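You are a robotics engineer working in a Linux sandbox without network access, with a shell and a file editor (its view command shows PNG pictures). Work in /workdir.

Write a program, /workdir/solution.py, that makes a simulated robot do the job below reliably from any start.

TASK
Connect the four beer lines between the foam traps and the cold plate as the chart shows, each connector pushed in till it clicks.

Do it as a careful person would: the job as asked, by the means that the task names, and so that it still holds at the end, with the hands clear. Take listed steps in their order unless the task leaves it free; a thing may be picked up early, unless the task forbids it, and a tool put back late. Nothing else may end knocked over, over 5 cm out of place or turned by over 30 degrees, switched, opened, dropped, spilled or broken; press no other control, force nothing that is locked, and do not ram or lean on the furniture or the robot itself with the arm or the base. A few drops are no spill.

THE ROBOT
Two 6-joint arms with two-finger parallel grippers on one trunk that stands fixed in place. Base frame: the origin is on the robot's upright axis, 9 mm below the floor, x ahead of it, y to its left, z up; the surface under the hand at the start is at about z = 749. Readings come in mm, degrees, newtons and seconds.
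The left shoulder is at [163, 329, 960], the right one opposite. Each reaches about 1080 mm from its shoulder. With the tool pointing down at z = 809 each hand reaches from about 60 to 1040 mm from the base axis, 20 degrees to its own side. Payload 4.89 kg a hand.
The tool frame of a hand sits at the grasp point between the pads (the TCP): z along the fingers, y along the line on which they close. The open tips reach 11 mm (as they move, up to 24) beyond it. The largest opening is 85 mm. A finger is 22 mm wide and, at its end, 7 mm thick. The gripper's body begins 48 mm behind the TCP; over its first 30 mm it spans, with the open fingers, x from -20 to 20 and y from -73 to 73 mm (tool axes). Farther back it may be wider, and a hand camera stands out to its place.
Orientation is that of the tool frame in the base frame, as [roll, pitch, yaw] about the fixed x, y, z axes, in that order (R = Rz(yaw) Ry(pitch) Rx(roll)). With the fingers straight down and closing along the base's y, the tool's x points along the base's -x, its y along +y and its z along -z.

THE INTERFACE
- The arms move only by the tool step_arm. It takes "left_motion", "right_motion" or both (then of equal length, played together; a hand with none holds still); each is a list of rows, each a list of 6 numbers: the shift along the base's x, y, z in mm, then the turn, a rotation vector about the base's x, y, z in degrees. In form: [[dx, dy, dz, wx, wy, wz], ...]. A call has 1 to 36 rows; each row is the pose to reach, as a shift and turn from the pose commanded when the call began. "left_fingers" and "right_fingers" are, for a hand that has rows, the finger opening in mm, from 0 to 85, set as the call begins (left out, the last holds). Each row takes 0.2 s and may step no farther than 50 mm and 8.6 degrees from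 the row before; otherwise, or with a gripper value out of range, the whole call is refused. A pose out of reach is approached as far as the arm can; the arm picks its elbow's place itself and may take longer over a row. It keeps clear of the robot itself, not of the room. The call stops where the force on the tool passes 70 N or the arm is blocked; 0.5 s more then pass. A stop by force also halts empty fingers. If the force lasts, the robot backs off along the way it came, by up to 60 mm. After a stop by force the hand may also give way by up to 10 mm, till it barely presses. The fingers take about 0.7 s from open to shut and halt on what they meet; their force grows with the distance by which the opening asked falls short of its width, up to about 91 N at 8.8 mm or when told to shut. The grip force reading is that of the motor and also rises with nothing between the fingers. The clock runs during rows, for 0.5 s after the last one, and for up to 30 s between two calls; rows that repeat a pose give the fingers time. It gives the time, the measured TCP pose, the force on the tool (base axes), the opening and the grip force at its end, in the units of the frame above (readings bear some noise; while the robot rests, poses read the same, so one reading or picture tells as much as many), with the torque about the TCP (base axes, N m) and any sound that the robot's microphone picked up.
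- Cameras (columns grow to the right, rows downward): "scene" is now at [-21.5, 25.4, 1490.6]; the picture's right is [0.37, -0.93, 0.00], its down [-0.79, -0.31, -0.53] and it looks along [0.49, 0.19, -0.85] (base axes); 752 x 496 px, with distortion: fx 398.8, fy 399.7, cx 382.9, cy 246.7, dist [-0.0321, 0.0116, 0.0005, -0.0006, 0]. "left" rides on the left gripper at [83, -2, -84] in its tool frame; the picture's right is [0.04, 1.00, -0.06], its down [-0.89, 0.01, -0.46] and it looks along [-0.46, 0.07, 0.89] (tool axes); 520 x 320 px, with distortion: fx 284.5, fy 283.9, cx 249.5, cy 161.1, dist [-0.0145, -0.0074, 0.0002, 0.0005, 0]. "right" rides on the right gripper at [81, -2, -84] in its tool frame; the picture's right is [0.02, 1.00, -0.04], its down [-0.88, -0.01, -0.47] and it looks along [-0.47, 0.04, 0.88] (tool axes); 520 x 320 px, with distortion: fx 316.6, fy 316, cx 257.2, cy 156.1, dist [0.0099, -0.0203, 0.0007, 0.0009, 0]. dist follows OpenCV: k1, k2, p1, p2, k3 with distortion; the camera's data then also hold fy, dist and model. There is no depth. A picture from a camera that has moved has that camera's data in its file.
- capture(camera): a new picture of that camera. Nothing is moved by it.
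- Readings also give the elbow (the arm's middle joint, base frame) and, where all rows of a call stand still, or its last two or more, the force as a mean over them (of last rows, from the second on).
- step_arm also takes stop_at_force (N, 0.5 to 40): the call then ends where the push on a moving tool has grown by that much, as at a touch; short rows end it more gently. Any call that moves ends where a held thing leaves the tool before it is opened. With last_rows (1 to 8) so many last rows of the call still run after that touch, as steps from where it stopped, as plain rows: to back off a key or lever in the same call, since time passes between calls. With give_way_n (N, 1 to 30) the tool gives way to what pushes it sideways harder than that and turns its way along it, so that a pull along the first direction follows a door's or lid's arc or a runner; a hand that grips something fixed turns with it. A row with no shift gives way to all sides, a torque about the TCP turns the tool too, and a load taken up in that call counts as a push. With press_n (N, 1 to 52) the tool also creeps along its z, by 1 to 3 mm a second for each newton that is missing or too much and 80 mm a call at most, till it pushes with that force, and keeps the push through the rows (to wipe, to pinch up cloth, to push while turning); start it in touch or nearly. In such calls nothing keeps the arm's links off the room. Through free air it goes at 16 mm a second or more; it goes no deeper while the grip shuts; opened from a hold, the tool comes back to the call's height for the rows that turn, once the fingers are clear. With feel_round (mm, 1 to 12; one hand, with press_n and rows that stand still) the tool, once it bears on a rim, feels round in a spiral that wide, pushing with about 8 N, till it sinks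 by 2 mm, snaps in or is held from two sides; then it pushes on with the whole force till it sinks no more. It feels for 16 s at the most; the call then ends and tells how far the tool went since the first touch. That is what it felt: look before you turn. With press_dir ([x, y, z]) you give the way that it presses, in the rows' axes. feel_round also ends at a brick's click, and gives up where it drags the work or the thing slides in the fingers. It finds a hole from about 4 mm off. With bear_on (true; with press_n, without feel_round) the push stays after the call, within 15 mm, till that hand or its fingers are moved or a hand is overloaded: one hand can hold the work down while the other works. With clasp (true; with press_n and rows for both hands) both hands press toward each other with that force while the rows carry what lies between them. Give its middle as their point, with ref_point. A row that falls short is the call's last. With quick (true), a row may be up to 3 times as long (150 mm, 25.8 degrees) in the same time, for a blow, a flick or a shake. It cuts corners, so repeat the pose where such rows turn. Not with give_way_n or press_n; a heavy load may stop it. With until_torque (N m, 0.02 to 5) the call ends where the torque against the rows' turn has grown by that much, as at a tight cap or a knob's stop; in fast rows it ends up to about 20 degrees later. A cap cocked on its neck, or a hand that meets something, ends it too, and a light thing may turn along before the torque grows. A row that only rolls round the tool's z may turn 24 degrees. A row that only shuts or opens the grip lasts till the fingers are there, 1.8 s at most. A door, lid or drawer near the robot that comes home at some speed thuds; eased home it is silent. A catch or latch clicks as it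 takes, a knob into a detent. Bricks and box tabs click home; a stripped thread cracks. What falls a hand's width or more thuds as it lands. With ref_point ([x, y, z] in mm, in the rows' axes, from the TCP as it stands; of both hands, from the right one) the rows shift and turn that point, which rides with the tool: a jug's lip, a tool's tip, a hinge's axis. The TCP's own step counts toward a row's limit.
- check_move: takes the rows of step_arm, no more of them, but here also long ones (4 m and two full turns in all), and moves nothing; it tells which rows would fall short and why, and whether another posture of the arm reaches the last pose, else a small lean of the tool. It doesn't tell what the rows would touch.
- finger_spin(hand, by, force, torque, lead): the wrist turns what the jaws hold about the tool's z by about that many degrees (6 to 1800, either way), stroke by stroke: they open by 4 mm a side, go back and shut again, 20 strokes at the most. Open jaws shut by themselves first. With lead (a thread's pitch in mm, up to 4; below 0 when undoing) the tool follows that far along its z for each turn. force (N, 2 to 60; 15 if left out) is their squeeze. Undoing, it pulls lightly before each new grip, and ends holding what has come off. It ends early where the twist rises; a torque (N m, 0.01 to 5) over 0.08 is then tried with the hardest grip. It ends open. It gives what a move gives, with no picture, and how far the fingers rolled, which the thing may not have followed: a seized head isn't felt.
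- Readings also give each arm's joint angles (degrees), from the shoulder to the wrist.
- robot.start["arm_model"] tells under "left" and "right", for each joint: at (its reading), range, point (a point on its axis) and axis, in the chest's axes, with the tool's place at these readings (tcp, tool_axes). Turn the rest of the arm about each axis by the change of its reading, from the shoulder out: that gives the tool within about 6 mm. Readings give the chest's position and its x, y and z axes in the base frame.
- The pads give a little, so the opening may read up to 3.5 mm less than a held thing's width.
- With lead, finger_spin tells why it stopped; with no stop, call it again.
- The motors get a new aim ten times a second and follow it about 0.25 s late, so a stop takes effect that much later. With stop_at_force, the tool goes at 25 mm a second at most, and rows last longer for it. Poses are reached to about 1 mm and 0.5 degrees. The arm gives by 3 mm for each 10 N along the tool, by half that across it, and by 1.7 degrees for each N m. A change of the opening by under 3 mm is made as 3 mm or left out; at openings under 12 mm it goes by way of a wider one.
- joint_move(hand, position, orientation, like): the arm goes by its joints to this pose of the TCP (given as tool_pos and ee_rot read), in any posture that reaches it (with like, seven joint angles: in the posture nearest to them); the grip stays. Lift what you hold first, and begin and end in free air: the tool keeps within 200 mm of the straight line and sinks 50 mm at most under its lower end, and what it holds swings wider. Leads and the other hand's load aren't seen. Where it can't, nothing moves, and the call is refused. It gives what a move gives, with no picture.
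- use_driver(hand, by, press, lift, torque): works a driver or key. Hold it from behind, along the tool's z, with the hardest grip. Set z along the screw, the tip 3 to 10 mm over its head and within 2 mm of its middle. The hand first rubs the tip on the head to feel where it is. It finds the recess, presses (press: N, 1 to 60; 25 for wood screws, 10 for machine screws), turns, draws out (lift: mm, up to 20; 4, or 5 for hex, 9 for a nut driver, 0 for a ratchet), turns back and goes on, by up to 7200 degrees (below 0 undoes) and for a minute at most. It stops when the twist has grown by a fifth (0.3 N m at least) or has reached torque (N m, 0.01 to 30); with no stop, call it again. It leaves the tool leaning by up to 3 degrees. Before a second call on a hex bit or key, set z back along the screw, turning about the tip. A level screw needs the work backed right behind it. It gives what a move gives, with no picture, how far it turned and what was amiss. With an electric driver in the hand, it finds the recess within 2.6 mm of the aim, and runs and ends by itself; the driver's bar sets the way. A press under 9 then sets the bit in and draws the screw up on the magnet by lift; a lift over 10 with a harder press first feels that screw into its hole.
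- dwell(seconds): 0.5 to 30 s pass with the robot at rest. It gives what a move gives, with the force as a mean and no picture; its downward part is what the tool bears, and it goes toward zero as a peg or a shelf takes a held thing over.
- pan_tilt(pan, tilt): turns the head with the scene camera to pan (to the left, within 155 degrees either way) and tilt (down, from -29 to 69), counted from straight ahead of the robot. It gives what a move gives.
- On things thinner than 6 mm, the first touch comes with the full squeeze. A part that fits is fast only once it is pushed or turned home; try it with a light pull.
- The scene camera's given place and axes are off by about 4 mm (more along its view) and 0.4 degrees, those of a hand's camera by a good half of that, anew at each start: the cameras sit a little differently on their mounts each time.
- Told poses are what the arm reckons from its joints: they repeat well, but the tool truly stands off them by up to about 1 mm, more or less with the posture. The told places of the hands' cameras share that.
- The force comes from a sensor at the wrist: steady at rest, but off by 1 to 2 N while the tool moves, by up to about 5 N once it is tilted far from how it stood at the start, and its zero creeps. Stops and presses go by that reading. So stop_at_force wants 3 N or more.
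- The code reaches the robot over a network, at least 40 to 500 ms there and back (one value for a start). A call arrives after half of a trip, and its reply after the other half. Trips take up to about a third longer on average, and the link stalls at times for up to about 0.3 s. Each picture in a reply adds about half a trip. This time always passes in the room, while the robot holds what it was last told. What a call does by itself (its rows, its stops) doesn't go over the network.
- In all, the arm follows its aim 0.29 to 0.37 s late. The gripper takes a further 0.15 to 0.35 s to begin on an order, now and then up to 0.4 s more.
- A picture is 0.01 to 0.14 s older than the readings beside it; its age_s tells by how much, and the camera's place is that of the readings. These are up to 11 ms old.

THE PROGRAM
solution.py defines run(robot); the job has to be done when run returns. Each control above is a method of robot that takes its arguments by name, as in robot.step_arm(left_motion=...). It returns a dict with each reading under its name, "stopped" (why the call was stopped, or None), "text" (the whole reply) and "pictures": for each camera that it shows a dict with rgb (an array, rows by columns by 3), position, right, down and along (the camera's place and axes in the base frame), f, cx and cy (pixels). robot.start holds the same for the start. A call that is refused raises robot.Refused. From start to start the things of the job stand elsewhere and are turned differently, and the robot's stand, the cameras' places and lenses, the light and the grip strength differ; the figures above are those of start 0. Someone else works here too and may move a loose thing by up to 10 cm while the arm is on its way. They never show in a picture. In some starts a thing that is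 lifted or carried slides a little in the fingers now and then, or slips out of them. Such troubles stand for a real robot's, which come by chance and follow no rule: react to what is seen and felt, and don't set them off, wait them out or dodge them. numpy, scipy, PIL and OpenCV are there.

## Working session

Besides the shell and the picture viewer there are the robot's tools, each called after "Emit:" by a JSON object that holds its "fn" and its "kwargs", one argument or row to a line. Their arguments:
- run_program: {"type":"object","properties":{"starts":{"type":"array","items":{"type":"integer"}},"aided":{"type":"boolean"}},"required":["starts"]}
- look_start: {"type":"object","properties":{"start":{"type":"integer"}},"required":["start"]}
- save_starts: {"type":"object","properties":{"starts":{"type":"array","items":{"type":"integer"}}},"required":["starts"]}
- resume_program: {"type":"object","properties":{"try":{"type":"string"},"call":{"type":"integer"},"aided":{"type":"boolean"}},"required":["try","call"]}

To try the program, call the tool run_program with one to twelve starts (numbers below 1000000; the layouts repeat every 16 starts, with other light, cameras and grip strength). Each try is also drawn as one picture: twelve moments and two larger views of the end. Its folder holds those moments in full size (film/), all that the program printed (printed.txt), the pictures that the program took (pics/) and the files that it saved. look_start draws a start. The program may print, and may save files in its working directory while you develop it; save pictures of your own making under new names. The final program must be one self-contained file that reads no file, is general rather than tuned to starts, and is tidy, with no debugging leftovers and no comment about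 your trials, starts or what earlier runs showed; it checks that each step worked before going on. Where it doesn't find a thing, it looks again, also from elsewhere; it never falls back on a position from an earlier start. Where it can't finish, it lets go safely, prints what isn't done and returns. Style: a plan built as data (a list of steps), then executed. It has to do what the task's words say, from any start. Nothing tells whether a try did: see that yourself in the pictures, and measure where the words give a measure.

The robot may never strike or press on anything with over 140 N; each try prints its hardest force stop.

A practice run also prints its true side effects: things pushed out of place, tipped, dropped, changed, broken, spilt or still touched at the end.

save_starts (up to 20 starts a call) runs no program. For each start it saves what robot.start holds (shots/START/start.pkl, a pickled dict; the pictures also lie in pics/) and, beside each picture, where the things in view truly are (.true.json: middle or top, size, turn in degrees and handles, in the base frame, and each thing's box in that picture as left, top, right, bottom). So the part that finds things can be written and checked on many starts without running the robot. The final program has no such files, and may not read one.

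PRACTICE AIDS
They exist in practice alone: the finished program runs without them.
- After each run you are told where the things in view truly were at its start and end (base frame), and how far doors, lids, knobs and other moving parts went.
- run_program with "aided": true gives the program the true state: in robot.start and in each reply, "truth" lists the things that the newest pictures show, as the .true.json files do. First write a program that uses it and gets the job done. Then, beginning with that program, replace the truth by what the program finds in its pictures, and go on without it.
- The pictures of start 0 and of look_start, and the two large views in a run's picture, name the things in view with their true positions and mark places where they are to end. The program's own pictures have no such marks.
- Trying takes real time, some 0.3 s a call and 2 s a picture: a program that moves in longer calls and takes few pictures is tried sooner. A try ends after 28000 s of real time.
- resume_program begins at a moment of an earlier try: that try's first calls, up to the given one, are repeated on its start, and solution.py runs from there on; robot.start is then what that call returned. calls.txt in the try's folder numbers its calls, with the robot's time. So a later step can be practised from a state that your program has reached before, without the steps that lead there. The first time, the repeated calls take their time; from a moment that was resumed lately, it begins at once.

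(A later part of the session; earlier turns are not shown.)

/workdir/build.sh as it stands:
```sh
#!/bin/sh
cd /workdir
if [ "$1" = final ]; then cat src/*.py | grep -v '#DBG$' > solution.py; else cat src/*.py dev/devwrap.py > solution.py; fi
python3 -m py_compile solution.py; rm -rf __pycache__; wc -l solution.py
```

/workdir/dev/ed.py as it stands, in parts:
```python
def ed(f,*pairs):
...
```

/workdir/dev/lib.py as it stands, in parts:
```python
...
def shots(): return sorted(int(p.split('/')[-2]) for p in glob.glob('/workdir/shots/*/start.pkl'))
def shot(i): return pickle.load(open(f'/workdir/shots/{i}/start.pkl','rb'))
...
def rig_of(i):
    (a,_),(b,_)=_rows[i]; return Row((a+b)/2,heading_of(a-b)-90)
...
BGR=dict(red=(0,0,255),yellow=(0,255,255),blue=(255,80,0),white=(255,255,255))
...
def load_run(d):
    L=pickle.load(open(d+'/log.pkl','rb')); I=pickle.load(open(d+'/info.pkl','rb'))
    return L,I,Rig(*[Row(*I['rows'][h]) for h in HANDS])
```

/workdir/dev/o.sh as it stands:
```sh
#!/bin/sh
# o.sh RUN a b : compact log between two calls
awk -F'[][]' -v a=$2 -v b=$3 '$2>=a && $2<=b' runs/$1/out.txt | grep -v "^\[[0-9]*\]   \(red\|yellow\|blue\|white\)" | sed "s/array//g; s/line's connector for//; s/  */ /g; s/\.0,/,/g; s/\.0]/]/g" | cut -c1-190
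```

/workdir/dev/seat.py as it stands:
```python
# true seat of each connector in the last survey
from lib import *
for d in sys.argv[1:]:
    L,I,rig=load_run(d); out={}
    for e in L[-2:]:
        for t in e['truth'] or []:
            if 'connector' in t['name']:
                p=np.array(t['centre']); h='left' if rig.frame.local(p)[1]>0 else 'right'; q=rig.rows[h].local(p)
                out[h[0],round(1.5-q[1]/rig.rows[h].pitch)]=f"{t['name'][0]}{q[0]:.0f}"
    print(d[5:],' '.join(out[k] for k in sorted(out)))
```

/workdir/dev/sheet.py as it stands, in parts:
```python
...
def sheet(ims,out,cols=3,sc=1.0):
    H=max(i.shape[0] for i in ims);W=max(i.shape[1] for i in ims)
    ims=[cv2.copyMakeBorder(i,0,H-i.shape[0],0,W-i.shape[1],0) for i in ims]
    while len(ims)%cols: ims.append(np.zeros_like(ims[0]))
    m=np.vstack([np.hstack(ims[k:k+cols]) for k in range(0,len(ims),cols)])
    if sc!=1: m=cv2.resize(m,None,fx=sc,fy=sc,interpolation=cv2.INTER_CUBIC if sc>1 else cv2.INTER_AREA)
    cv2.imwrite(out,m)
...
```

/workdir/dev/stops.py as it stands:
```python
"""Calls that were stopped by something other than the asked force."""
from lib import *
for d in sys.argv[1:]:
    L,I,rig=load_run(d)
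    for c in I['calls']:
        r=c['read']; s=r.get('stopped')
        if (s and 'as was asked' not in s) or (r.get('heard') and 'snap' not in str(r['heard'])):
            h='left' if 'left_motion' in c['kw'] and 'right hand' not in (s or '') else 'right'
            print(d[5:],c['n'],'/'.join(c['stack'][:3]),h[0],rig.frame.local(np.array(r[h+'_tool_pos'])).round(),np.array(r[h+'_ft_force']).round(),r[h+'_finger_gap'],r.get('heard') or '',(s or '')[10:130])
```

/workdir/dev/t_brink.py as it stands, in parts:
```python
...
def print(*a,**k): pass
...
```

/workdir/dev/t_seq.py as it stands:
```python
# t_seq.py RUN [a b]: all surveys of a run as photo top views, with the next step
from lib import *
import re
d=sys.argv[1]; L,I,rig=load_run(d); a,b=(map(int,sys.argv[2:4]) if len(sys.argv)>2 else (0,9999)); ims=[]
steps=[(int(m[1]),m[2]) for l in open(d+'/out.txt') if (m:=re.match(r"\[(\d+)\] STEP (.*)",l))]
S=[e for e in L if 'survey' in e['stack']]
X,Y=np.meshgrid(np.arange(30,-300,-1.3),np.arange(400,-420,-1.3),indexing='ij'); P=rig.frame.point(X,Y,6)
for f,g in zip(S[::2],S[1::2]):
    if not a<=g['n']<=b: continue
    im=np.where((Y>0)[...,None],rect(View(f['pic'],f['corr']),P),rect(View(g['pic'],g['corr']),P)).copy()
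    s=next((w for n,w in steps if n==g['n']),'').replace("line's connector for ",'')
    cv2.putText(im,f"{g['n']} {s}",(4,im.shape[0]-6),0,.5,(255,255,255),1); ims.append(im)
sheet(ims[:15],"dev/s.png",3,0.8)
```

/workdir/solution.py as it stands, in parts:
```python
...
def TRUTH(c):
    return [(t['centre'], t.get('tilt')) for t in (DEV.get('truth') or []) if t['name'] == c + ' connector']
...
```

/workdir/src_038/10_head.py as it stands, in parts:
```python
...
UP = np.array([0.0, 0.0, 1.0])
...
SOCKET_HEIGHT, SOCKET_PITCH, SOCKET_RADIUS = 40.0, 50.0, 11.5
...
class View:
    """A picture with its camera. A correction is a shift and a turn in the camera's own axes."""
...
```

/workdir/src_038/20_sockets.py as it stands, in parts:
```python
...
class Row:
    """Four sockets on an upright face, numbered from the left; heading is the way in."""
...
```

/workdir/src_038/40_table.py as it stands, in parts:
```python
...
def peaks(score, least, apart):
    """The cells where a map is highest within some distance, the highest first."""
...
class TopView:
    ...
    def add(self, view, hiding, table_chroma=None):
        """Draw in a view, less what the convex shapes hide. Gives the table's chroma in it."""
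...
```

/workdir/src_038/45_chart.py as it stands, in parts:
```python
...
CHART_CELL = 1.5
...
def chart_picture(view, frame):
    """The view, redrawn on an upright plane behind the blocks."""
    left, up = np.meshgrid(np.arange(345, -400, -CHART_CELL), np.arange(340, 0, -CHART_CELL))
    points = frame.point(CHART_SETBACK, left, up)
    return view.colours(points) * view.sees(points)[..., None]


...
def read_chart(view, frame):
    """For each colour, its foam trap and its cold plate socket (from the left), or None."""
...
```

```bash
cd /workdir && tail -25 runs/045_start118/out.txt | cut -c1-220; for d in runs/045_*; do echo "== $d"; grep -E "Trying|Stopped|All four|CRASH|inward|hooked|jolt" $d/out.txt | cut -c1-200; done; PYTHONPATH=dev:$PYTHONPATH python3 dev/seat.py runs/045_* 2>&1 | tail -9 | cut -c1-200
```

```text
[0] STEP find the foam traps and the cold plate
[1] STEP measure the foam traps' sockets
[21] left 7 20 [519.  351.1 772.3] 4.6 48.09 0.06
[24] STEP measure the cold plate's sockets
[46] right 6 24 [541.3  90.9 772.1] 4.4 48.31 0.11
[49] STEP read the chart
[81] Stopped: could not read the chart: no view shows its eight dots. Not connected: all four lines.
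== runs/045_start118
[81] Stopped: could not read the chart: no view shows its eight dots. Not connected: all four lines.
== runs/045_start38
[207]   inward -80 {'left': 69.77017861198564, 'right': 119.4057635679475}
[308]   inward -80 {'left': 39.97963029146912, 'right': 74.2251106109334}
[415]   jolt [array([-1.7, -1.9, -0.8]), array([-0.1, -0.4,  0.4])]
[483] All four lines are connected as the chart shows.
== runs/045_start54
[223]   inward -80 {'left': 68.54304258570002, 'right': 120.14233425183178}
[317]   inward -80 {'left': 40.05549009295771, 'right': 75.29578551555235}
[514] All four lines are connected as the chart shows.
== runs/045_start60
[113]   inward -80 {'left': 52.72452907358888, 'right': 8.398403076305755}
[466] All four lines are connected as the chart shows.
== runs/045_start63
[88]   inward -80 {'left': 11.498733269988136, 'right': -33.855589978847675}
[321] Trying again: could not take the red line's connector for socket 2: the fingers stand 22 mm apart, 10 mm above their place
[343] Trying again: could not take the yellow line's connector for socket 1: the fingers stand 0 mm apart, 6 mm above their place
[364] Trying again: could not take the yellow line's connector for socket 1: there is no room for the fingers
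[403] Trying again: could not take the red line's connector for socket 2: the fingers stand 22 mm apart, 6 mm above their place
[441] Trying again: could not take the red line's connector for socket 2: the fingers stand 23 mm apart, 5 mm above their place
[686] All four lines are connected as the chart shows.
== runs/045_start74
[110]   inward -105 {'left': 49.87568637778233, 'right': -62.6796492978117}
[274]   inward -80 {'left': 32.903317322105124, 'right': 40.369202344500465}
[381]   inward -80 {'left': 29.849782474006872, 'right': 95.0380825461578}
[526] Trying again: could not push home the yellow line's connector for PALE: could not ease the pin in: the pin sticks 4 mm deep
[668] All four lines are connected as the chart shows.
== runs/045_start75
[88]   inward -80 {'left': 23.974006540511624, 'right': 51.40183644523708}
[280]   inward -80 {'left': 68.22490728151877, 'right': 89.04092716718742}
[445] All four lines are connected as the chart shows.
== runs/045_start93
[366] Trying again: could not take the red line's connector for socket 2: the fingers stand 21 mm apart, 4 mm above their place
[404] Trying again: could not take the red line's connector for socket 2: the fingers stand 22 mm apart, 4 mm above their place
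[657] All four lines are connected as the chart shows.
045_start118 
045_start38 
045_start54 
045_start60 
045_start63 
045_start74 
045_start75 
045_start93 
```

```bash
cd /workdir && cat src/45_chart.py; cat dev/t_chart.py; PYTHONPATH=dev:$PYTHONPATH python3 - <<'E'
from lib import *
L,I,rig=load_run('runs/045_start118')
ims=[cv2.resize(np.array(e['pic']['rgb'])[:,:,::-1].astype('u1'),(480,300)) for e in L if 'chart_views' in e['stack']]
sheet(ims,'dev/s.png',4,1.0)
E
```

```text
# --------------------------------------------------------------------------------------- chart

CHART_CELL = 1.5
CHART_SLOTS = np.array([0, 1, 2, 3, 4.55, 5.55, 6.55, 7.55])


def chart_picture(view, frame):
    """The view, redrawn on an upright plane behind the blocks."""
    left, up = np.meshgrid(np.arange(345, -400, -CHART_CELL), np.arange(340, 0, -CHART_CELL))
    points = frame.point(CHART_SETBACK, left, up)
    return view.colours(points) * view.sees(points)[..., None]


def line_tops(paint, paper):
    """Where a drawn line comes up from below and ends in a dot, the best first."""
    y, x = np.mgrid[-20:21, -20:21] * CHART_CELL
    distance = np.hypot(x, y)
    ring = (distance > 12) & (distance < 18) & (y < 6)
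    parts = [(paint, distance < 7), (paint, (abs(x) < 3) & (y > 8) & (y < 24)),
             (paper, ring & (x < -8)), (paper, ring & (x > 8)),
             (1 - paint, ring & (abs(x) < 4))]
    score = np.prod([cv2.filter2D(image, -1, mask / mask.sum()) for image, mask in parts], axis=0)
    return [peak[::-1] for peak in peaks(cv2.GaussianBlur(score, (0, 0), 1.0), 0.2, 14)[:3]]


def outline_depth(light, spot):
    """How clearly a pale dot with a dark outline is drawn near a spot."""
    spokes = np.array([ahead(angle)[:2] for angle in range(150, 391, 20)])
    radii = np.arange(6, 12, 0.5) / CHART_CELL
    depths = []
    for shift in itertools.product(range(-3, 4), repeat=2):
        centre = spot + shift
        inside, rim = (ndimage.map_coordinates(light, p.T[::-1], order=1, mode="nearest")
                       for p in (centre + 1.5 * spokes, centre + spokes[:, None] * radii[:, None]))
        depths.append(inside.min() - np.quantile(rim.min(0), 0.8))
    return max(depths)


def read_chart(view, frame):
    """For each colour, its foam trap and its cold plate socket (from the left), or None."""
    rgb = chart_picture(view, frame)
    smooth = cv2.GaussianBlur(rgb, (0, 0), 1.0)
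    middle = smooth[60:170, 160:370].reshape(-1, 3)
    paper_rgb = np.median(middle[middle[:, 2] >= np.quantile(middle[:, 2], 0.6)], axis=0)
    tint = chroma(smooth) - chroma(paper_rgb)
    paper = ramp(np.linalg.norm(tint, axis=2), 0.4, 0.15) * (smooth[..., 1] > 0.3 * paper_rgb[1])
    tops = {colour: line_tops(paint, paper) for colour, paint in strong_colours(tint, 12).items()}
    light, best, best_depth = np.log(rgb.mean(2) + 6.0), None, 0.04
    for pairs in itertools.product(*(itertools.combinations(t, 2) for t in tops.values())):
        dots = sorted((*dot, colour) for colour, pair in zip(tops, pairs) for dot in pair)
        places, colours = np.array([dot[:2] for dot in dots]), [dot[2] for dot in dots]
        if len(set(colours[:3])) < 3:
            continue
        for white in itertools.product(range(4), range(4, 8)):
            slots = [k for k in range(8) if k not in white]
            powers = np.vander(CHART_SLOTS - CHART_SLOTS.mean(), 3)
            terms = np.linalg.lstsq(powers[slots], places, rcond=None)[0]
            row, (bend, pitch, _) = powers @ terms, np.linalg.norm(terms, axis=1)
            if np.abs(row[slots] - places).max() > 0.11 * pitch or bend > 0.05 * pitch:
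                continue
            depth = min(outline_depth(light, row[k]) for k in white)
            if depth > best_depth:
                names = dict(zip(slots, colours))
                best_depth, best = depth, {
                    colour: [k % 4 for k in range(8) if names.get(k, "white") == colour]
                    for colour in COLOURS}
    return best


from lib import *
ims=[]; good={'red':[0,1],'yellow':[1,0],'blue':[2,3],'white':[3,2]}
for d in sys.argv[1:]:
    L,I,rig=load_run(d)
    for e in L:
        if e['kind']=='chart' or 'chart' in ''.join(e['stack']):
            v=View(e['pic'],e['corr']); r=read_chart(v,rig.frame); print(d,e['cam'],'ok' if r==good else r)
            if r!=good: ims.append(chart_picture(v,rig.frame).astype('u1')[...,::-1].copy())
if ims: sheet(ims[:12],'dev/s.png',3)
```

View /workdir/dev/s.png

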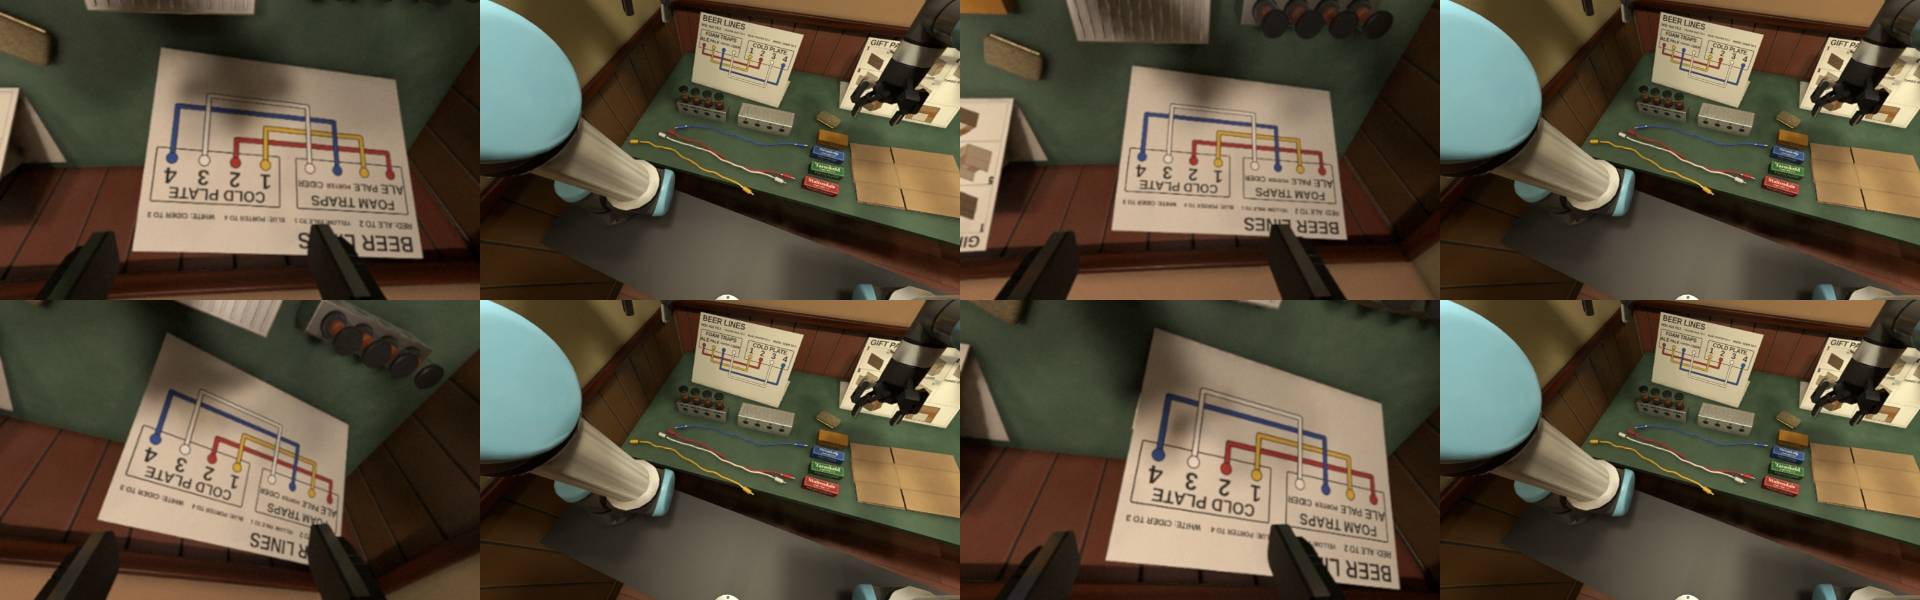

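```bash
cd /workdir && export PYTHONPATH=dev:$PYTHONPATH && cat > dev/mk_charts.py <<'E'
from lib import *
out=[];seen=set()
for d in sorted(glob.glob('runs/*/log.pkl'),reverse=True):
    d=os.path.dirname(d); n=d.split('start')[1]
    try: L,I,rig=load_run(d)
    except Exception: continue
    E=[e for e in L if 'chart_views' in e['stack']]
    if E and n not in seen:
        seen.add(n); out+=[(d[5:],e['cam'],e['pic'],e['corr'],(rig.frame.middle,rig.frame.heading)) for e in E]
pickle.dump(out,open('/tmp/charts.pkl','wb')); print(len(out),len(seen))
E
cat > dev/t_chart2.py <<'E'
from lib import *
import collections
good={'red':[0,1],'yellow':[1,0],'blue':[2,3],'white':[3,2]}; ims=[]; C=collections.Counter()
_lt=line_tops; got=[]
def line_tops(*a):
    r=_lt(*a); got.append(r); return r
read_chart.__globals__['line_tops']=line_tops
for d,cam,pic,corr,fr in pickle.load(open('/tmp/charts.pkl','rb')):
    v=View(pic,corr); f=Row(*fr); got.clear(); r=read_chart(v,f); C[cam,'ok' if r==good else str(r)]+=1
    if r!=good and (len(sys.argv)<2 or cam==sys.argv[1]):
        im=chart_picture(v,f).astype('u1')[...,::-1].copy()
        for c,t in zip(('red','yellow','blue'),got):
            for p in t: cv2.circle(im,(int(p[0]),int(p[1])),10,BGR[c],1)
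        cv2.putText(im,d+cam,(4,14),0,.5,(255,255,255)); ims.append(im)
print(C)
if ims: sheet(ims[:15],'dev/s.png',3,1.0)
E
python3 dev/mk_charts.py && python3 dev/t_chart2.py; grep -n "CHART_SETBACK" src/10_head.py
```

```text
69 56
Counter({('right', 'ok'): 53, ('right', 'None'): 8, ('scene', 'None'): 6, ('scene', 'ok'): 2})
36:CHART_SETBACK = 260.0
```

View /workdir/dev/s.png

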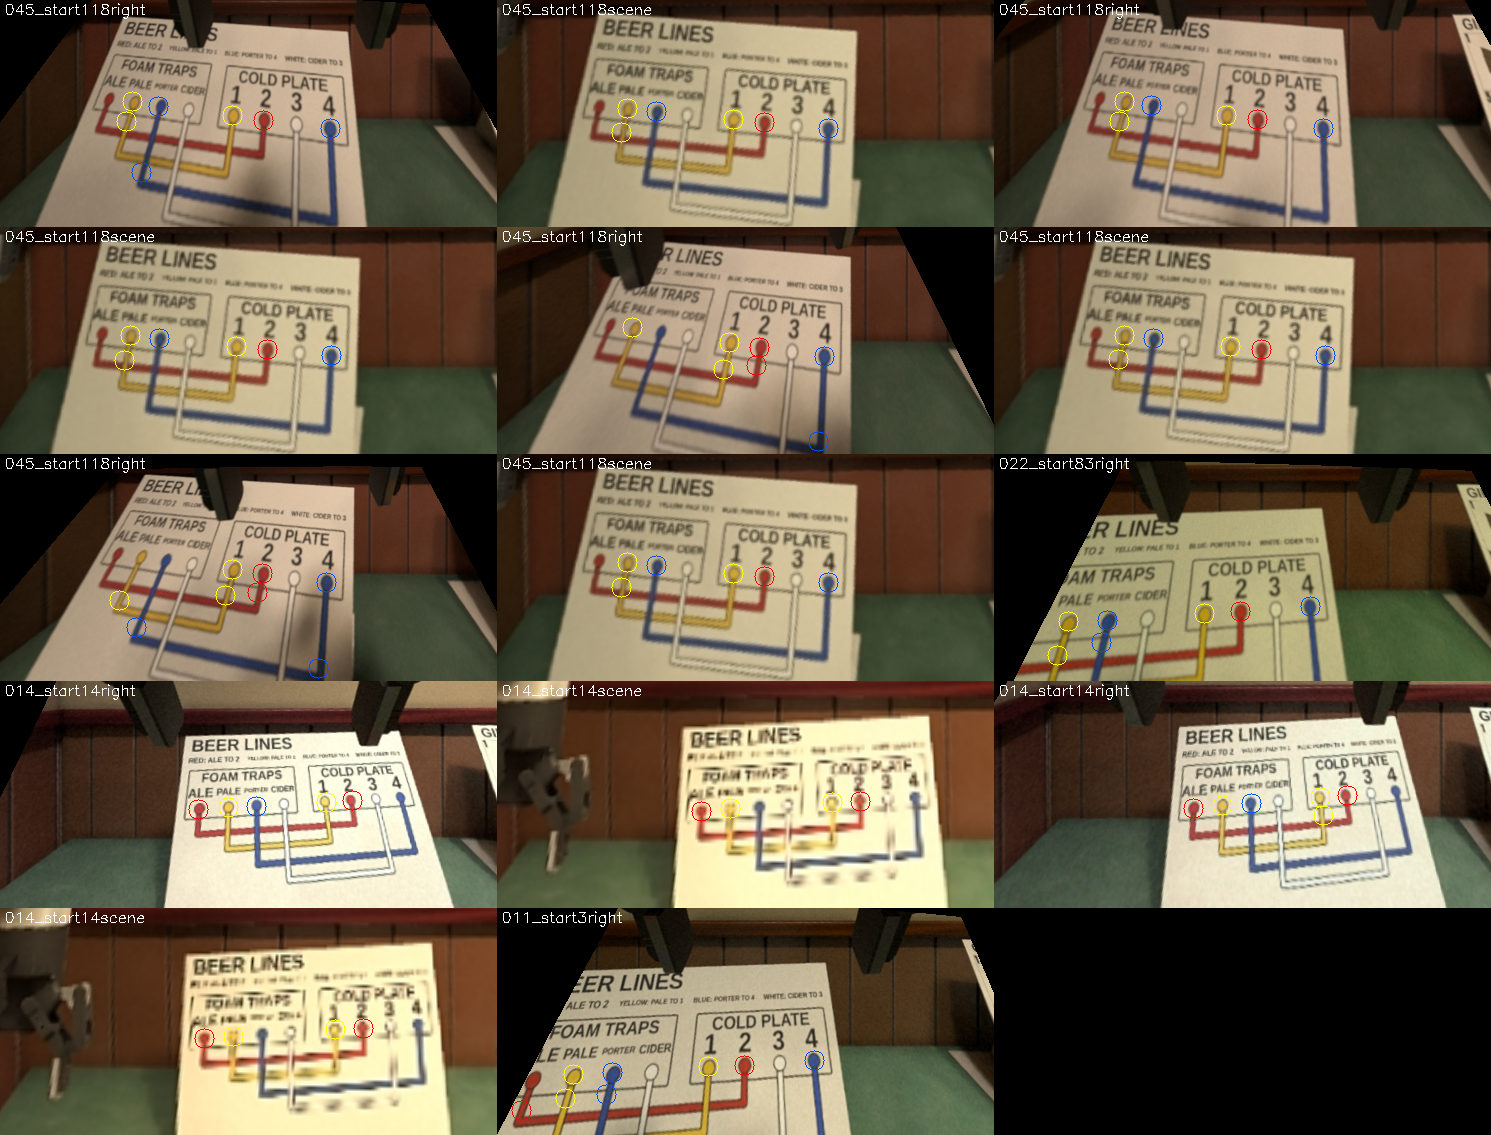

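```bash
cd /workdir && export PYTHONPATH=dev:$PYTHONPATH && cat >> dev/mk_charts.py <<'E'
for i in shots():
    try: f=rig_of(i)
    except Exception: continue
    f=Row(f.middle-SOCKET_HEIGHT*UP,f.heading)
    out.append((f'shot{i}','first',shot(i)['pictures']['scene'],np.zeros(6),(f.middle,f.heading)))
pickle.dump(out,open('/tmp/charts.pkl','wb')); print(len(out))
E
python3 dev/mk_charts.py && python3 dev/t_chart2.py && python3 - <<'E'
from ed import ed
ed('src/45_chart.py',('def line_tops(','def outline_depth(','''def line_tops(paint, paper):
    """Where a drawn line comes up from below and ends in a dot, the best first."""
    down, across = np.mgrid[-20:21, -20:21] * CHART_CELL
    scores = []
    for size, slant in itertools.product((0.7, 1.0), (-0.35, 0.0, 0.35)):
        x, y = (across - slant * down) / size, down / size
        distance = np.hypot(x, y)
        ring = (distance > 12) & (distance < 18) & (y < 6)
        parts = [(paint, distance < 7), (paint, (abs(x) < 3) & (y > 8) & (y < 24)),
                 (paper, ring & (x < -8)), (paper, ring & (x > 8)),
                 (1 - cv2.dilate(paint, np.ones((1, 5))), ring & (abs(x) < 4))]
        scores.append(np.prod([cv2.filter2D(image, -1, mask / mask.sum())
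                               for image, mask in parts], axis=0))
    score = cv2.GaussianBlur(np.max(scores, axis=0), (0, 0), 1.0)
    return [peak[::-1] for peak in peaks(score, 0.1, 14)[:3]]


def outline_depth('''))
E
grep -n "def outline_depth" src/45_chart.py; cat dev/ed.py
```

```text
69 56
126
Counter({('right', 'ok'): 53, ('first', 'None'): 39, ('first', 'ok'): 18, ('right', 'None'): 8, ('scene', 'None'): 6, ('scene', 'ok'): 2})
31:def outline_depth(def outline_depth(light, spot):
def ed(f,*pairs):
    f='/workdir/'+f; s=open(f).read()
    for p in pairs:
        if len(p)==2:
            assert s.count(p[0])==1,(f,s.count(p[0]),p[0]); s=s.replace(*p)
        else:
            a=s.index(p[0]); b=s.index(p[1],a+1) if p[1] else len(s); s=s[:a]+p[2]+s[b:]
    open(f,'w').write(s)
```

```bash
cd /workdir && export PYTHONPATH=dev:$PYTHONPATH && sed -i 's/def outline_depth(def outline_depth(/def outline_depth(/' src/45_chart.py && time python3 dev/t_chart2.py first
```

```text
Counter({('right', 'ok'): 60, ('first', 'None'): 31, ('first', 'ok'): 26, ('scene', 'ok'): 6, ('scene', 'None'): 2, ('right', 'None'): 1})
real	1m22.593s
user	1m19.626s
sys	0m2.301s
```

View /workdir/dev/s.png

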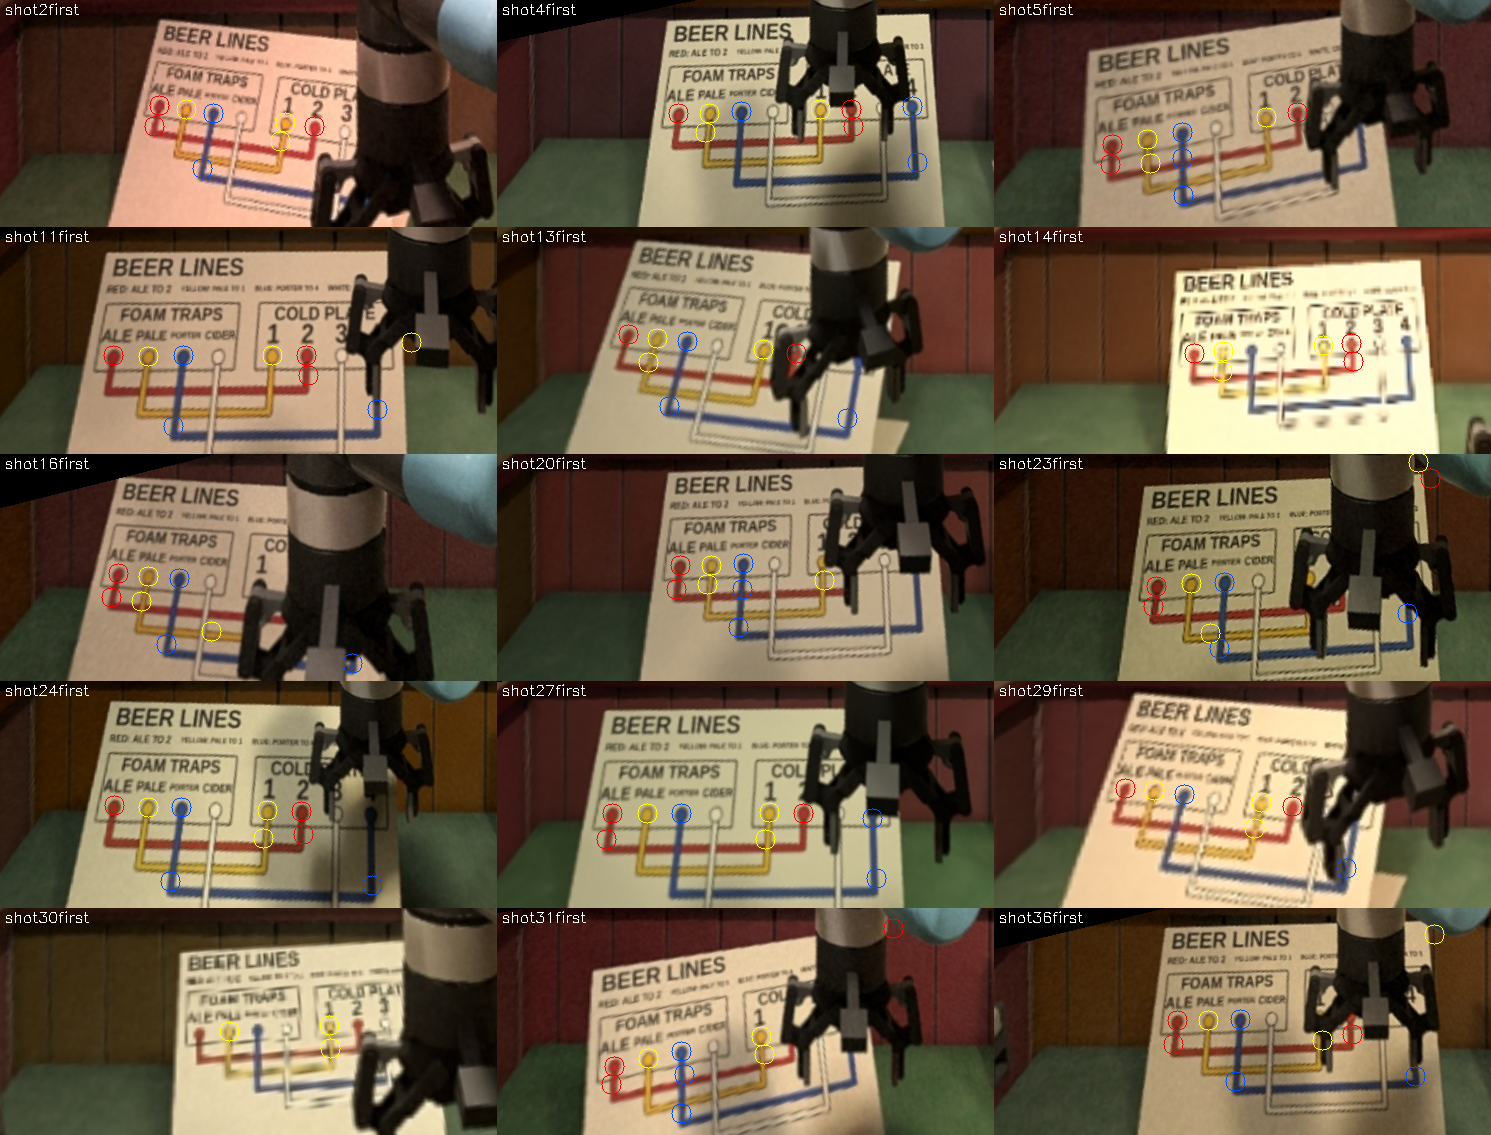

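```bash
cd /workdir && export PYTHONPATH=dev:$PYTHONPATH && python3 dev/t_seq.py runs/045_start63 && cp dev/s.png dev/m0.png && python3 dev/t_seq.py runs/045_start93 && python3 - <<'E'
import cv2,numpy as np
ims=[cv2.imread(f'/workdir/dev/{n}.png') for n in ('m0','s')]
cv2.imwrite('/workdir/dev/s.png',np.vstack(ims))
E
python3 dev/stops.py runs/045_start63 | cut -c1-260 | tail -5; dev/o.sh 045_start93 345 410 | grep -E "close|side|took|pressed|STEP|Trying" | cut -c1-200
```

```text
045_start63 634 shift/press/press_till_click l [-42. 199.  59.] [-4. -1.  3.] 8.8 snap  row 1 (left hand): the force on the tool passed its limit at 70 N (the readings are from after the stop); the commanded
[345] aside 90 True
[345] side -2 0.5
[351] took -0.5 16.1 [-0.6 -0.4 -0.7] [-0.2 0.3 -0.2 0. -0.3 0.2]
[352] STEP take the red socket 2
[355] close (([ 553.4, -108.5, 738.3]), ([ 0.7, -0.6, 0. ]), 1, 1.5) (11, 21.6, 1.8) []
[358] aside -90 True
[358] side -6 1.4
[363] took 4.0 21.1 [0.1 0.3 1.4] [-0.2 1.1 4.2 -0.2 -0. 0.2]
[366] Trying again: could not take the red socket 2: the fingers stand 21 mm apart, 4 mm above their place
[377] STEP take the red ALE
[380] close (([840.6, 256.3, 738.3]), ([0.3, 0.9, 0. ]), 0, 1.42) (11, 29.6, 0.3) []
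[383] aside 90 True
[383] side 0 0.4
[389] took -0.5 16.1 [-1. -0.3 -0.3] [ 0.1 -0.1 -0.7 -0.1 -0.1 0.3]
[390] STEP take the red socket 2
[393] close (([ 553.6, -108.7, 738.3]), ([ 0.7, -0.9, 0. ]), 0, 1.47) (11, 21.6, 4.5) []
[396] aside -90 True
[396] side -4 1.2
[401] took 4.2 22.1 [-1.1 0.1 1.1] [-0.2 0.5 4.4 -0.2 0.1 0.1]
[404] Trying again: could not take the red socket 2: the fingers stand 22 mm apart, 4 mm above their place
```

View /workdir/dev/s.png

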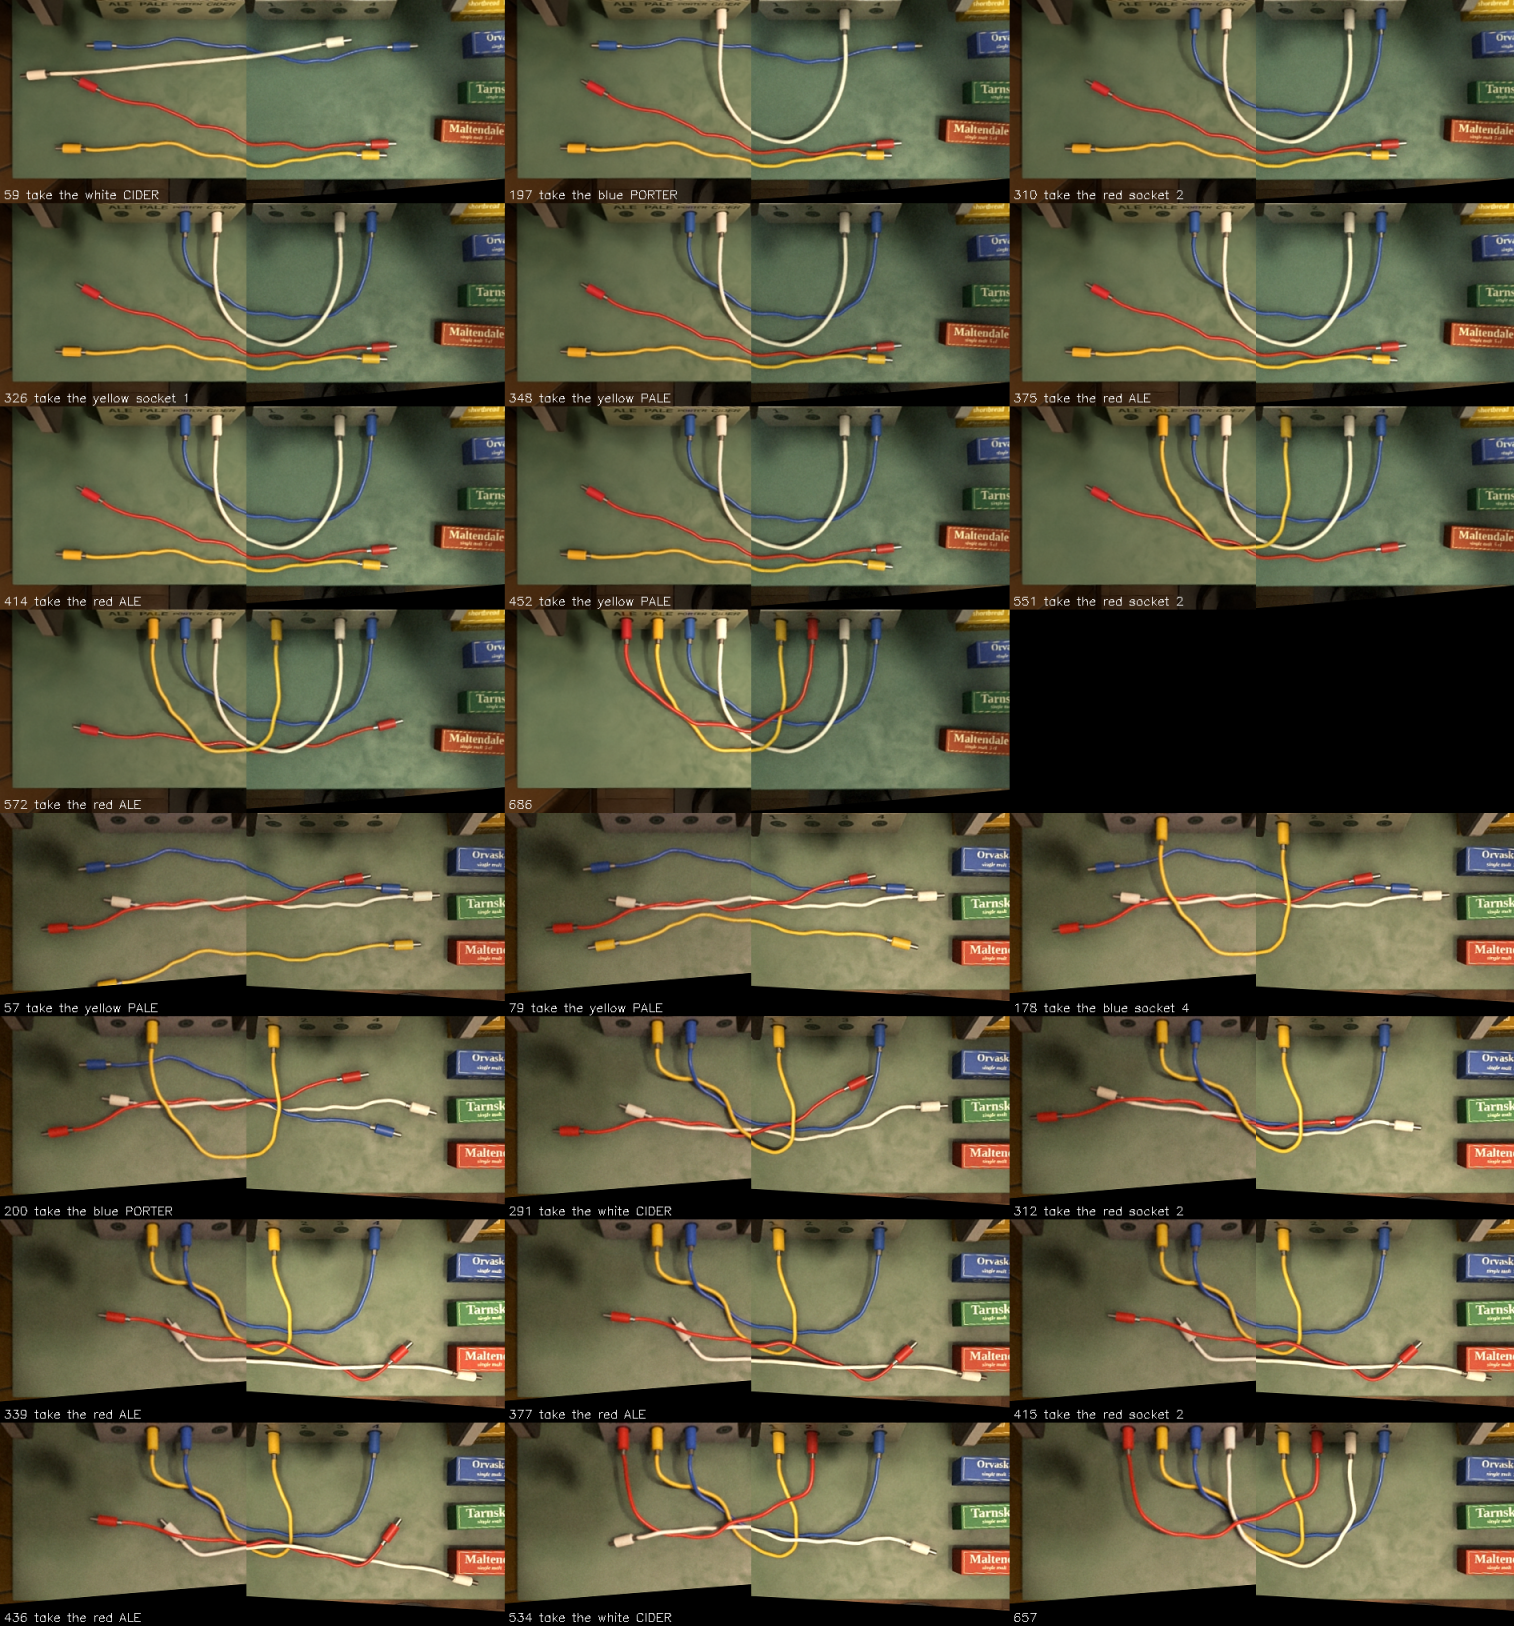

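```bash
cd /workdir && ./build.sh final && python3 -m py_compile solution.py && awk 'length>100' solution.py | wc -l; grep -c "DBG\|TRUTH\|pickle\|open(" solution.py; rm -rf src_046; cp -r src src_046; cat dev/seat.py
```

```text
1964 solution.py
0
0
# true seat of each connector in the last survey
from lib import *
for d in sys.argv[1:]:
    L,I,rig=load_run(d); out={}
    for e in L[-2:]:
        for t in e['truth'] or []:
            if 'connector' in t['name']:
                p=np.array(t['centre']); h='left' if rig.frame.local(p)[1]>0 else 'right'; q=rig.rows[h].local(p)
                out[h[0],round(1.5-q[1]/rig.rows[h].pitch)]=f"{t['name'][0]}{q[0]:.0f}"
    print(d[5:],' '.join(out[k] for k in sorted(out)))
```

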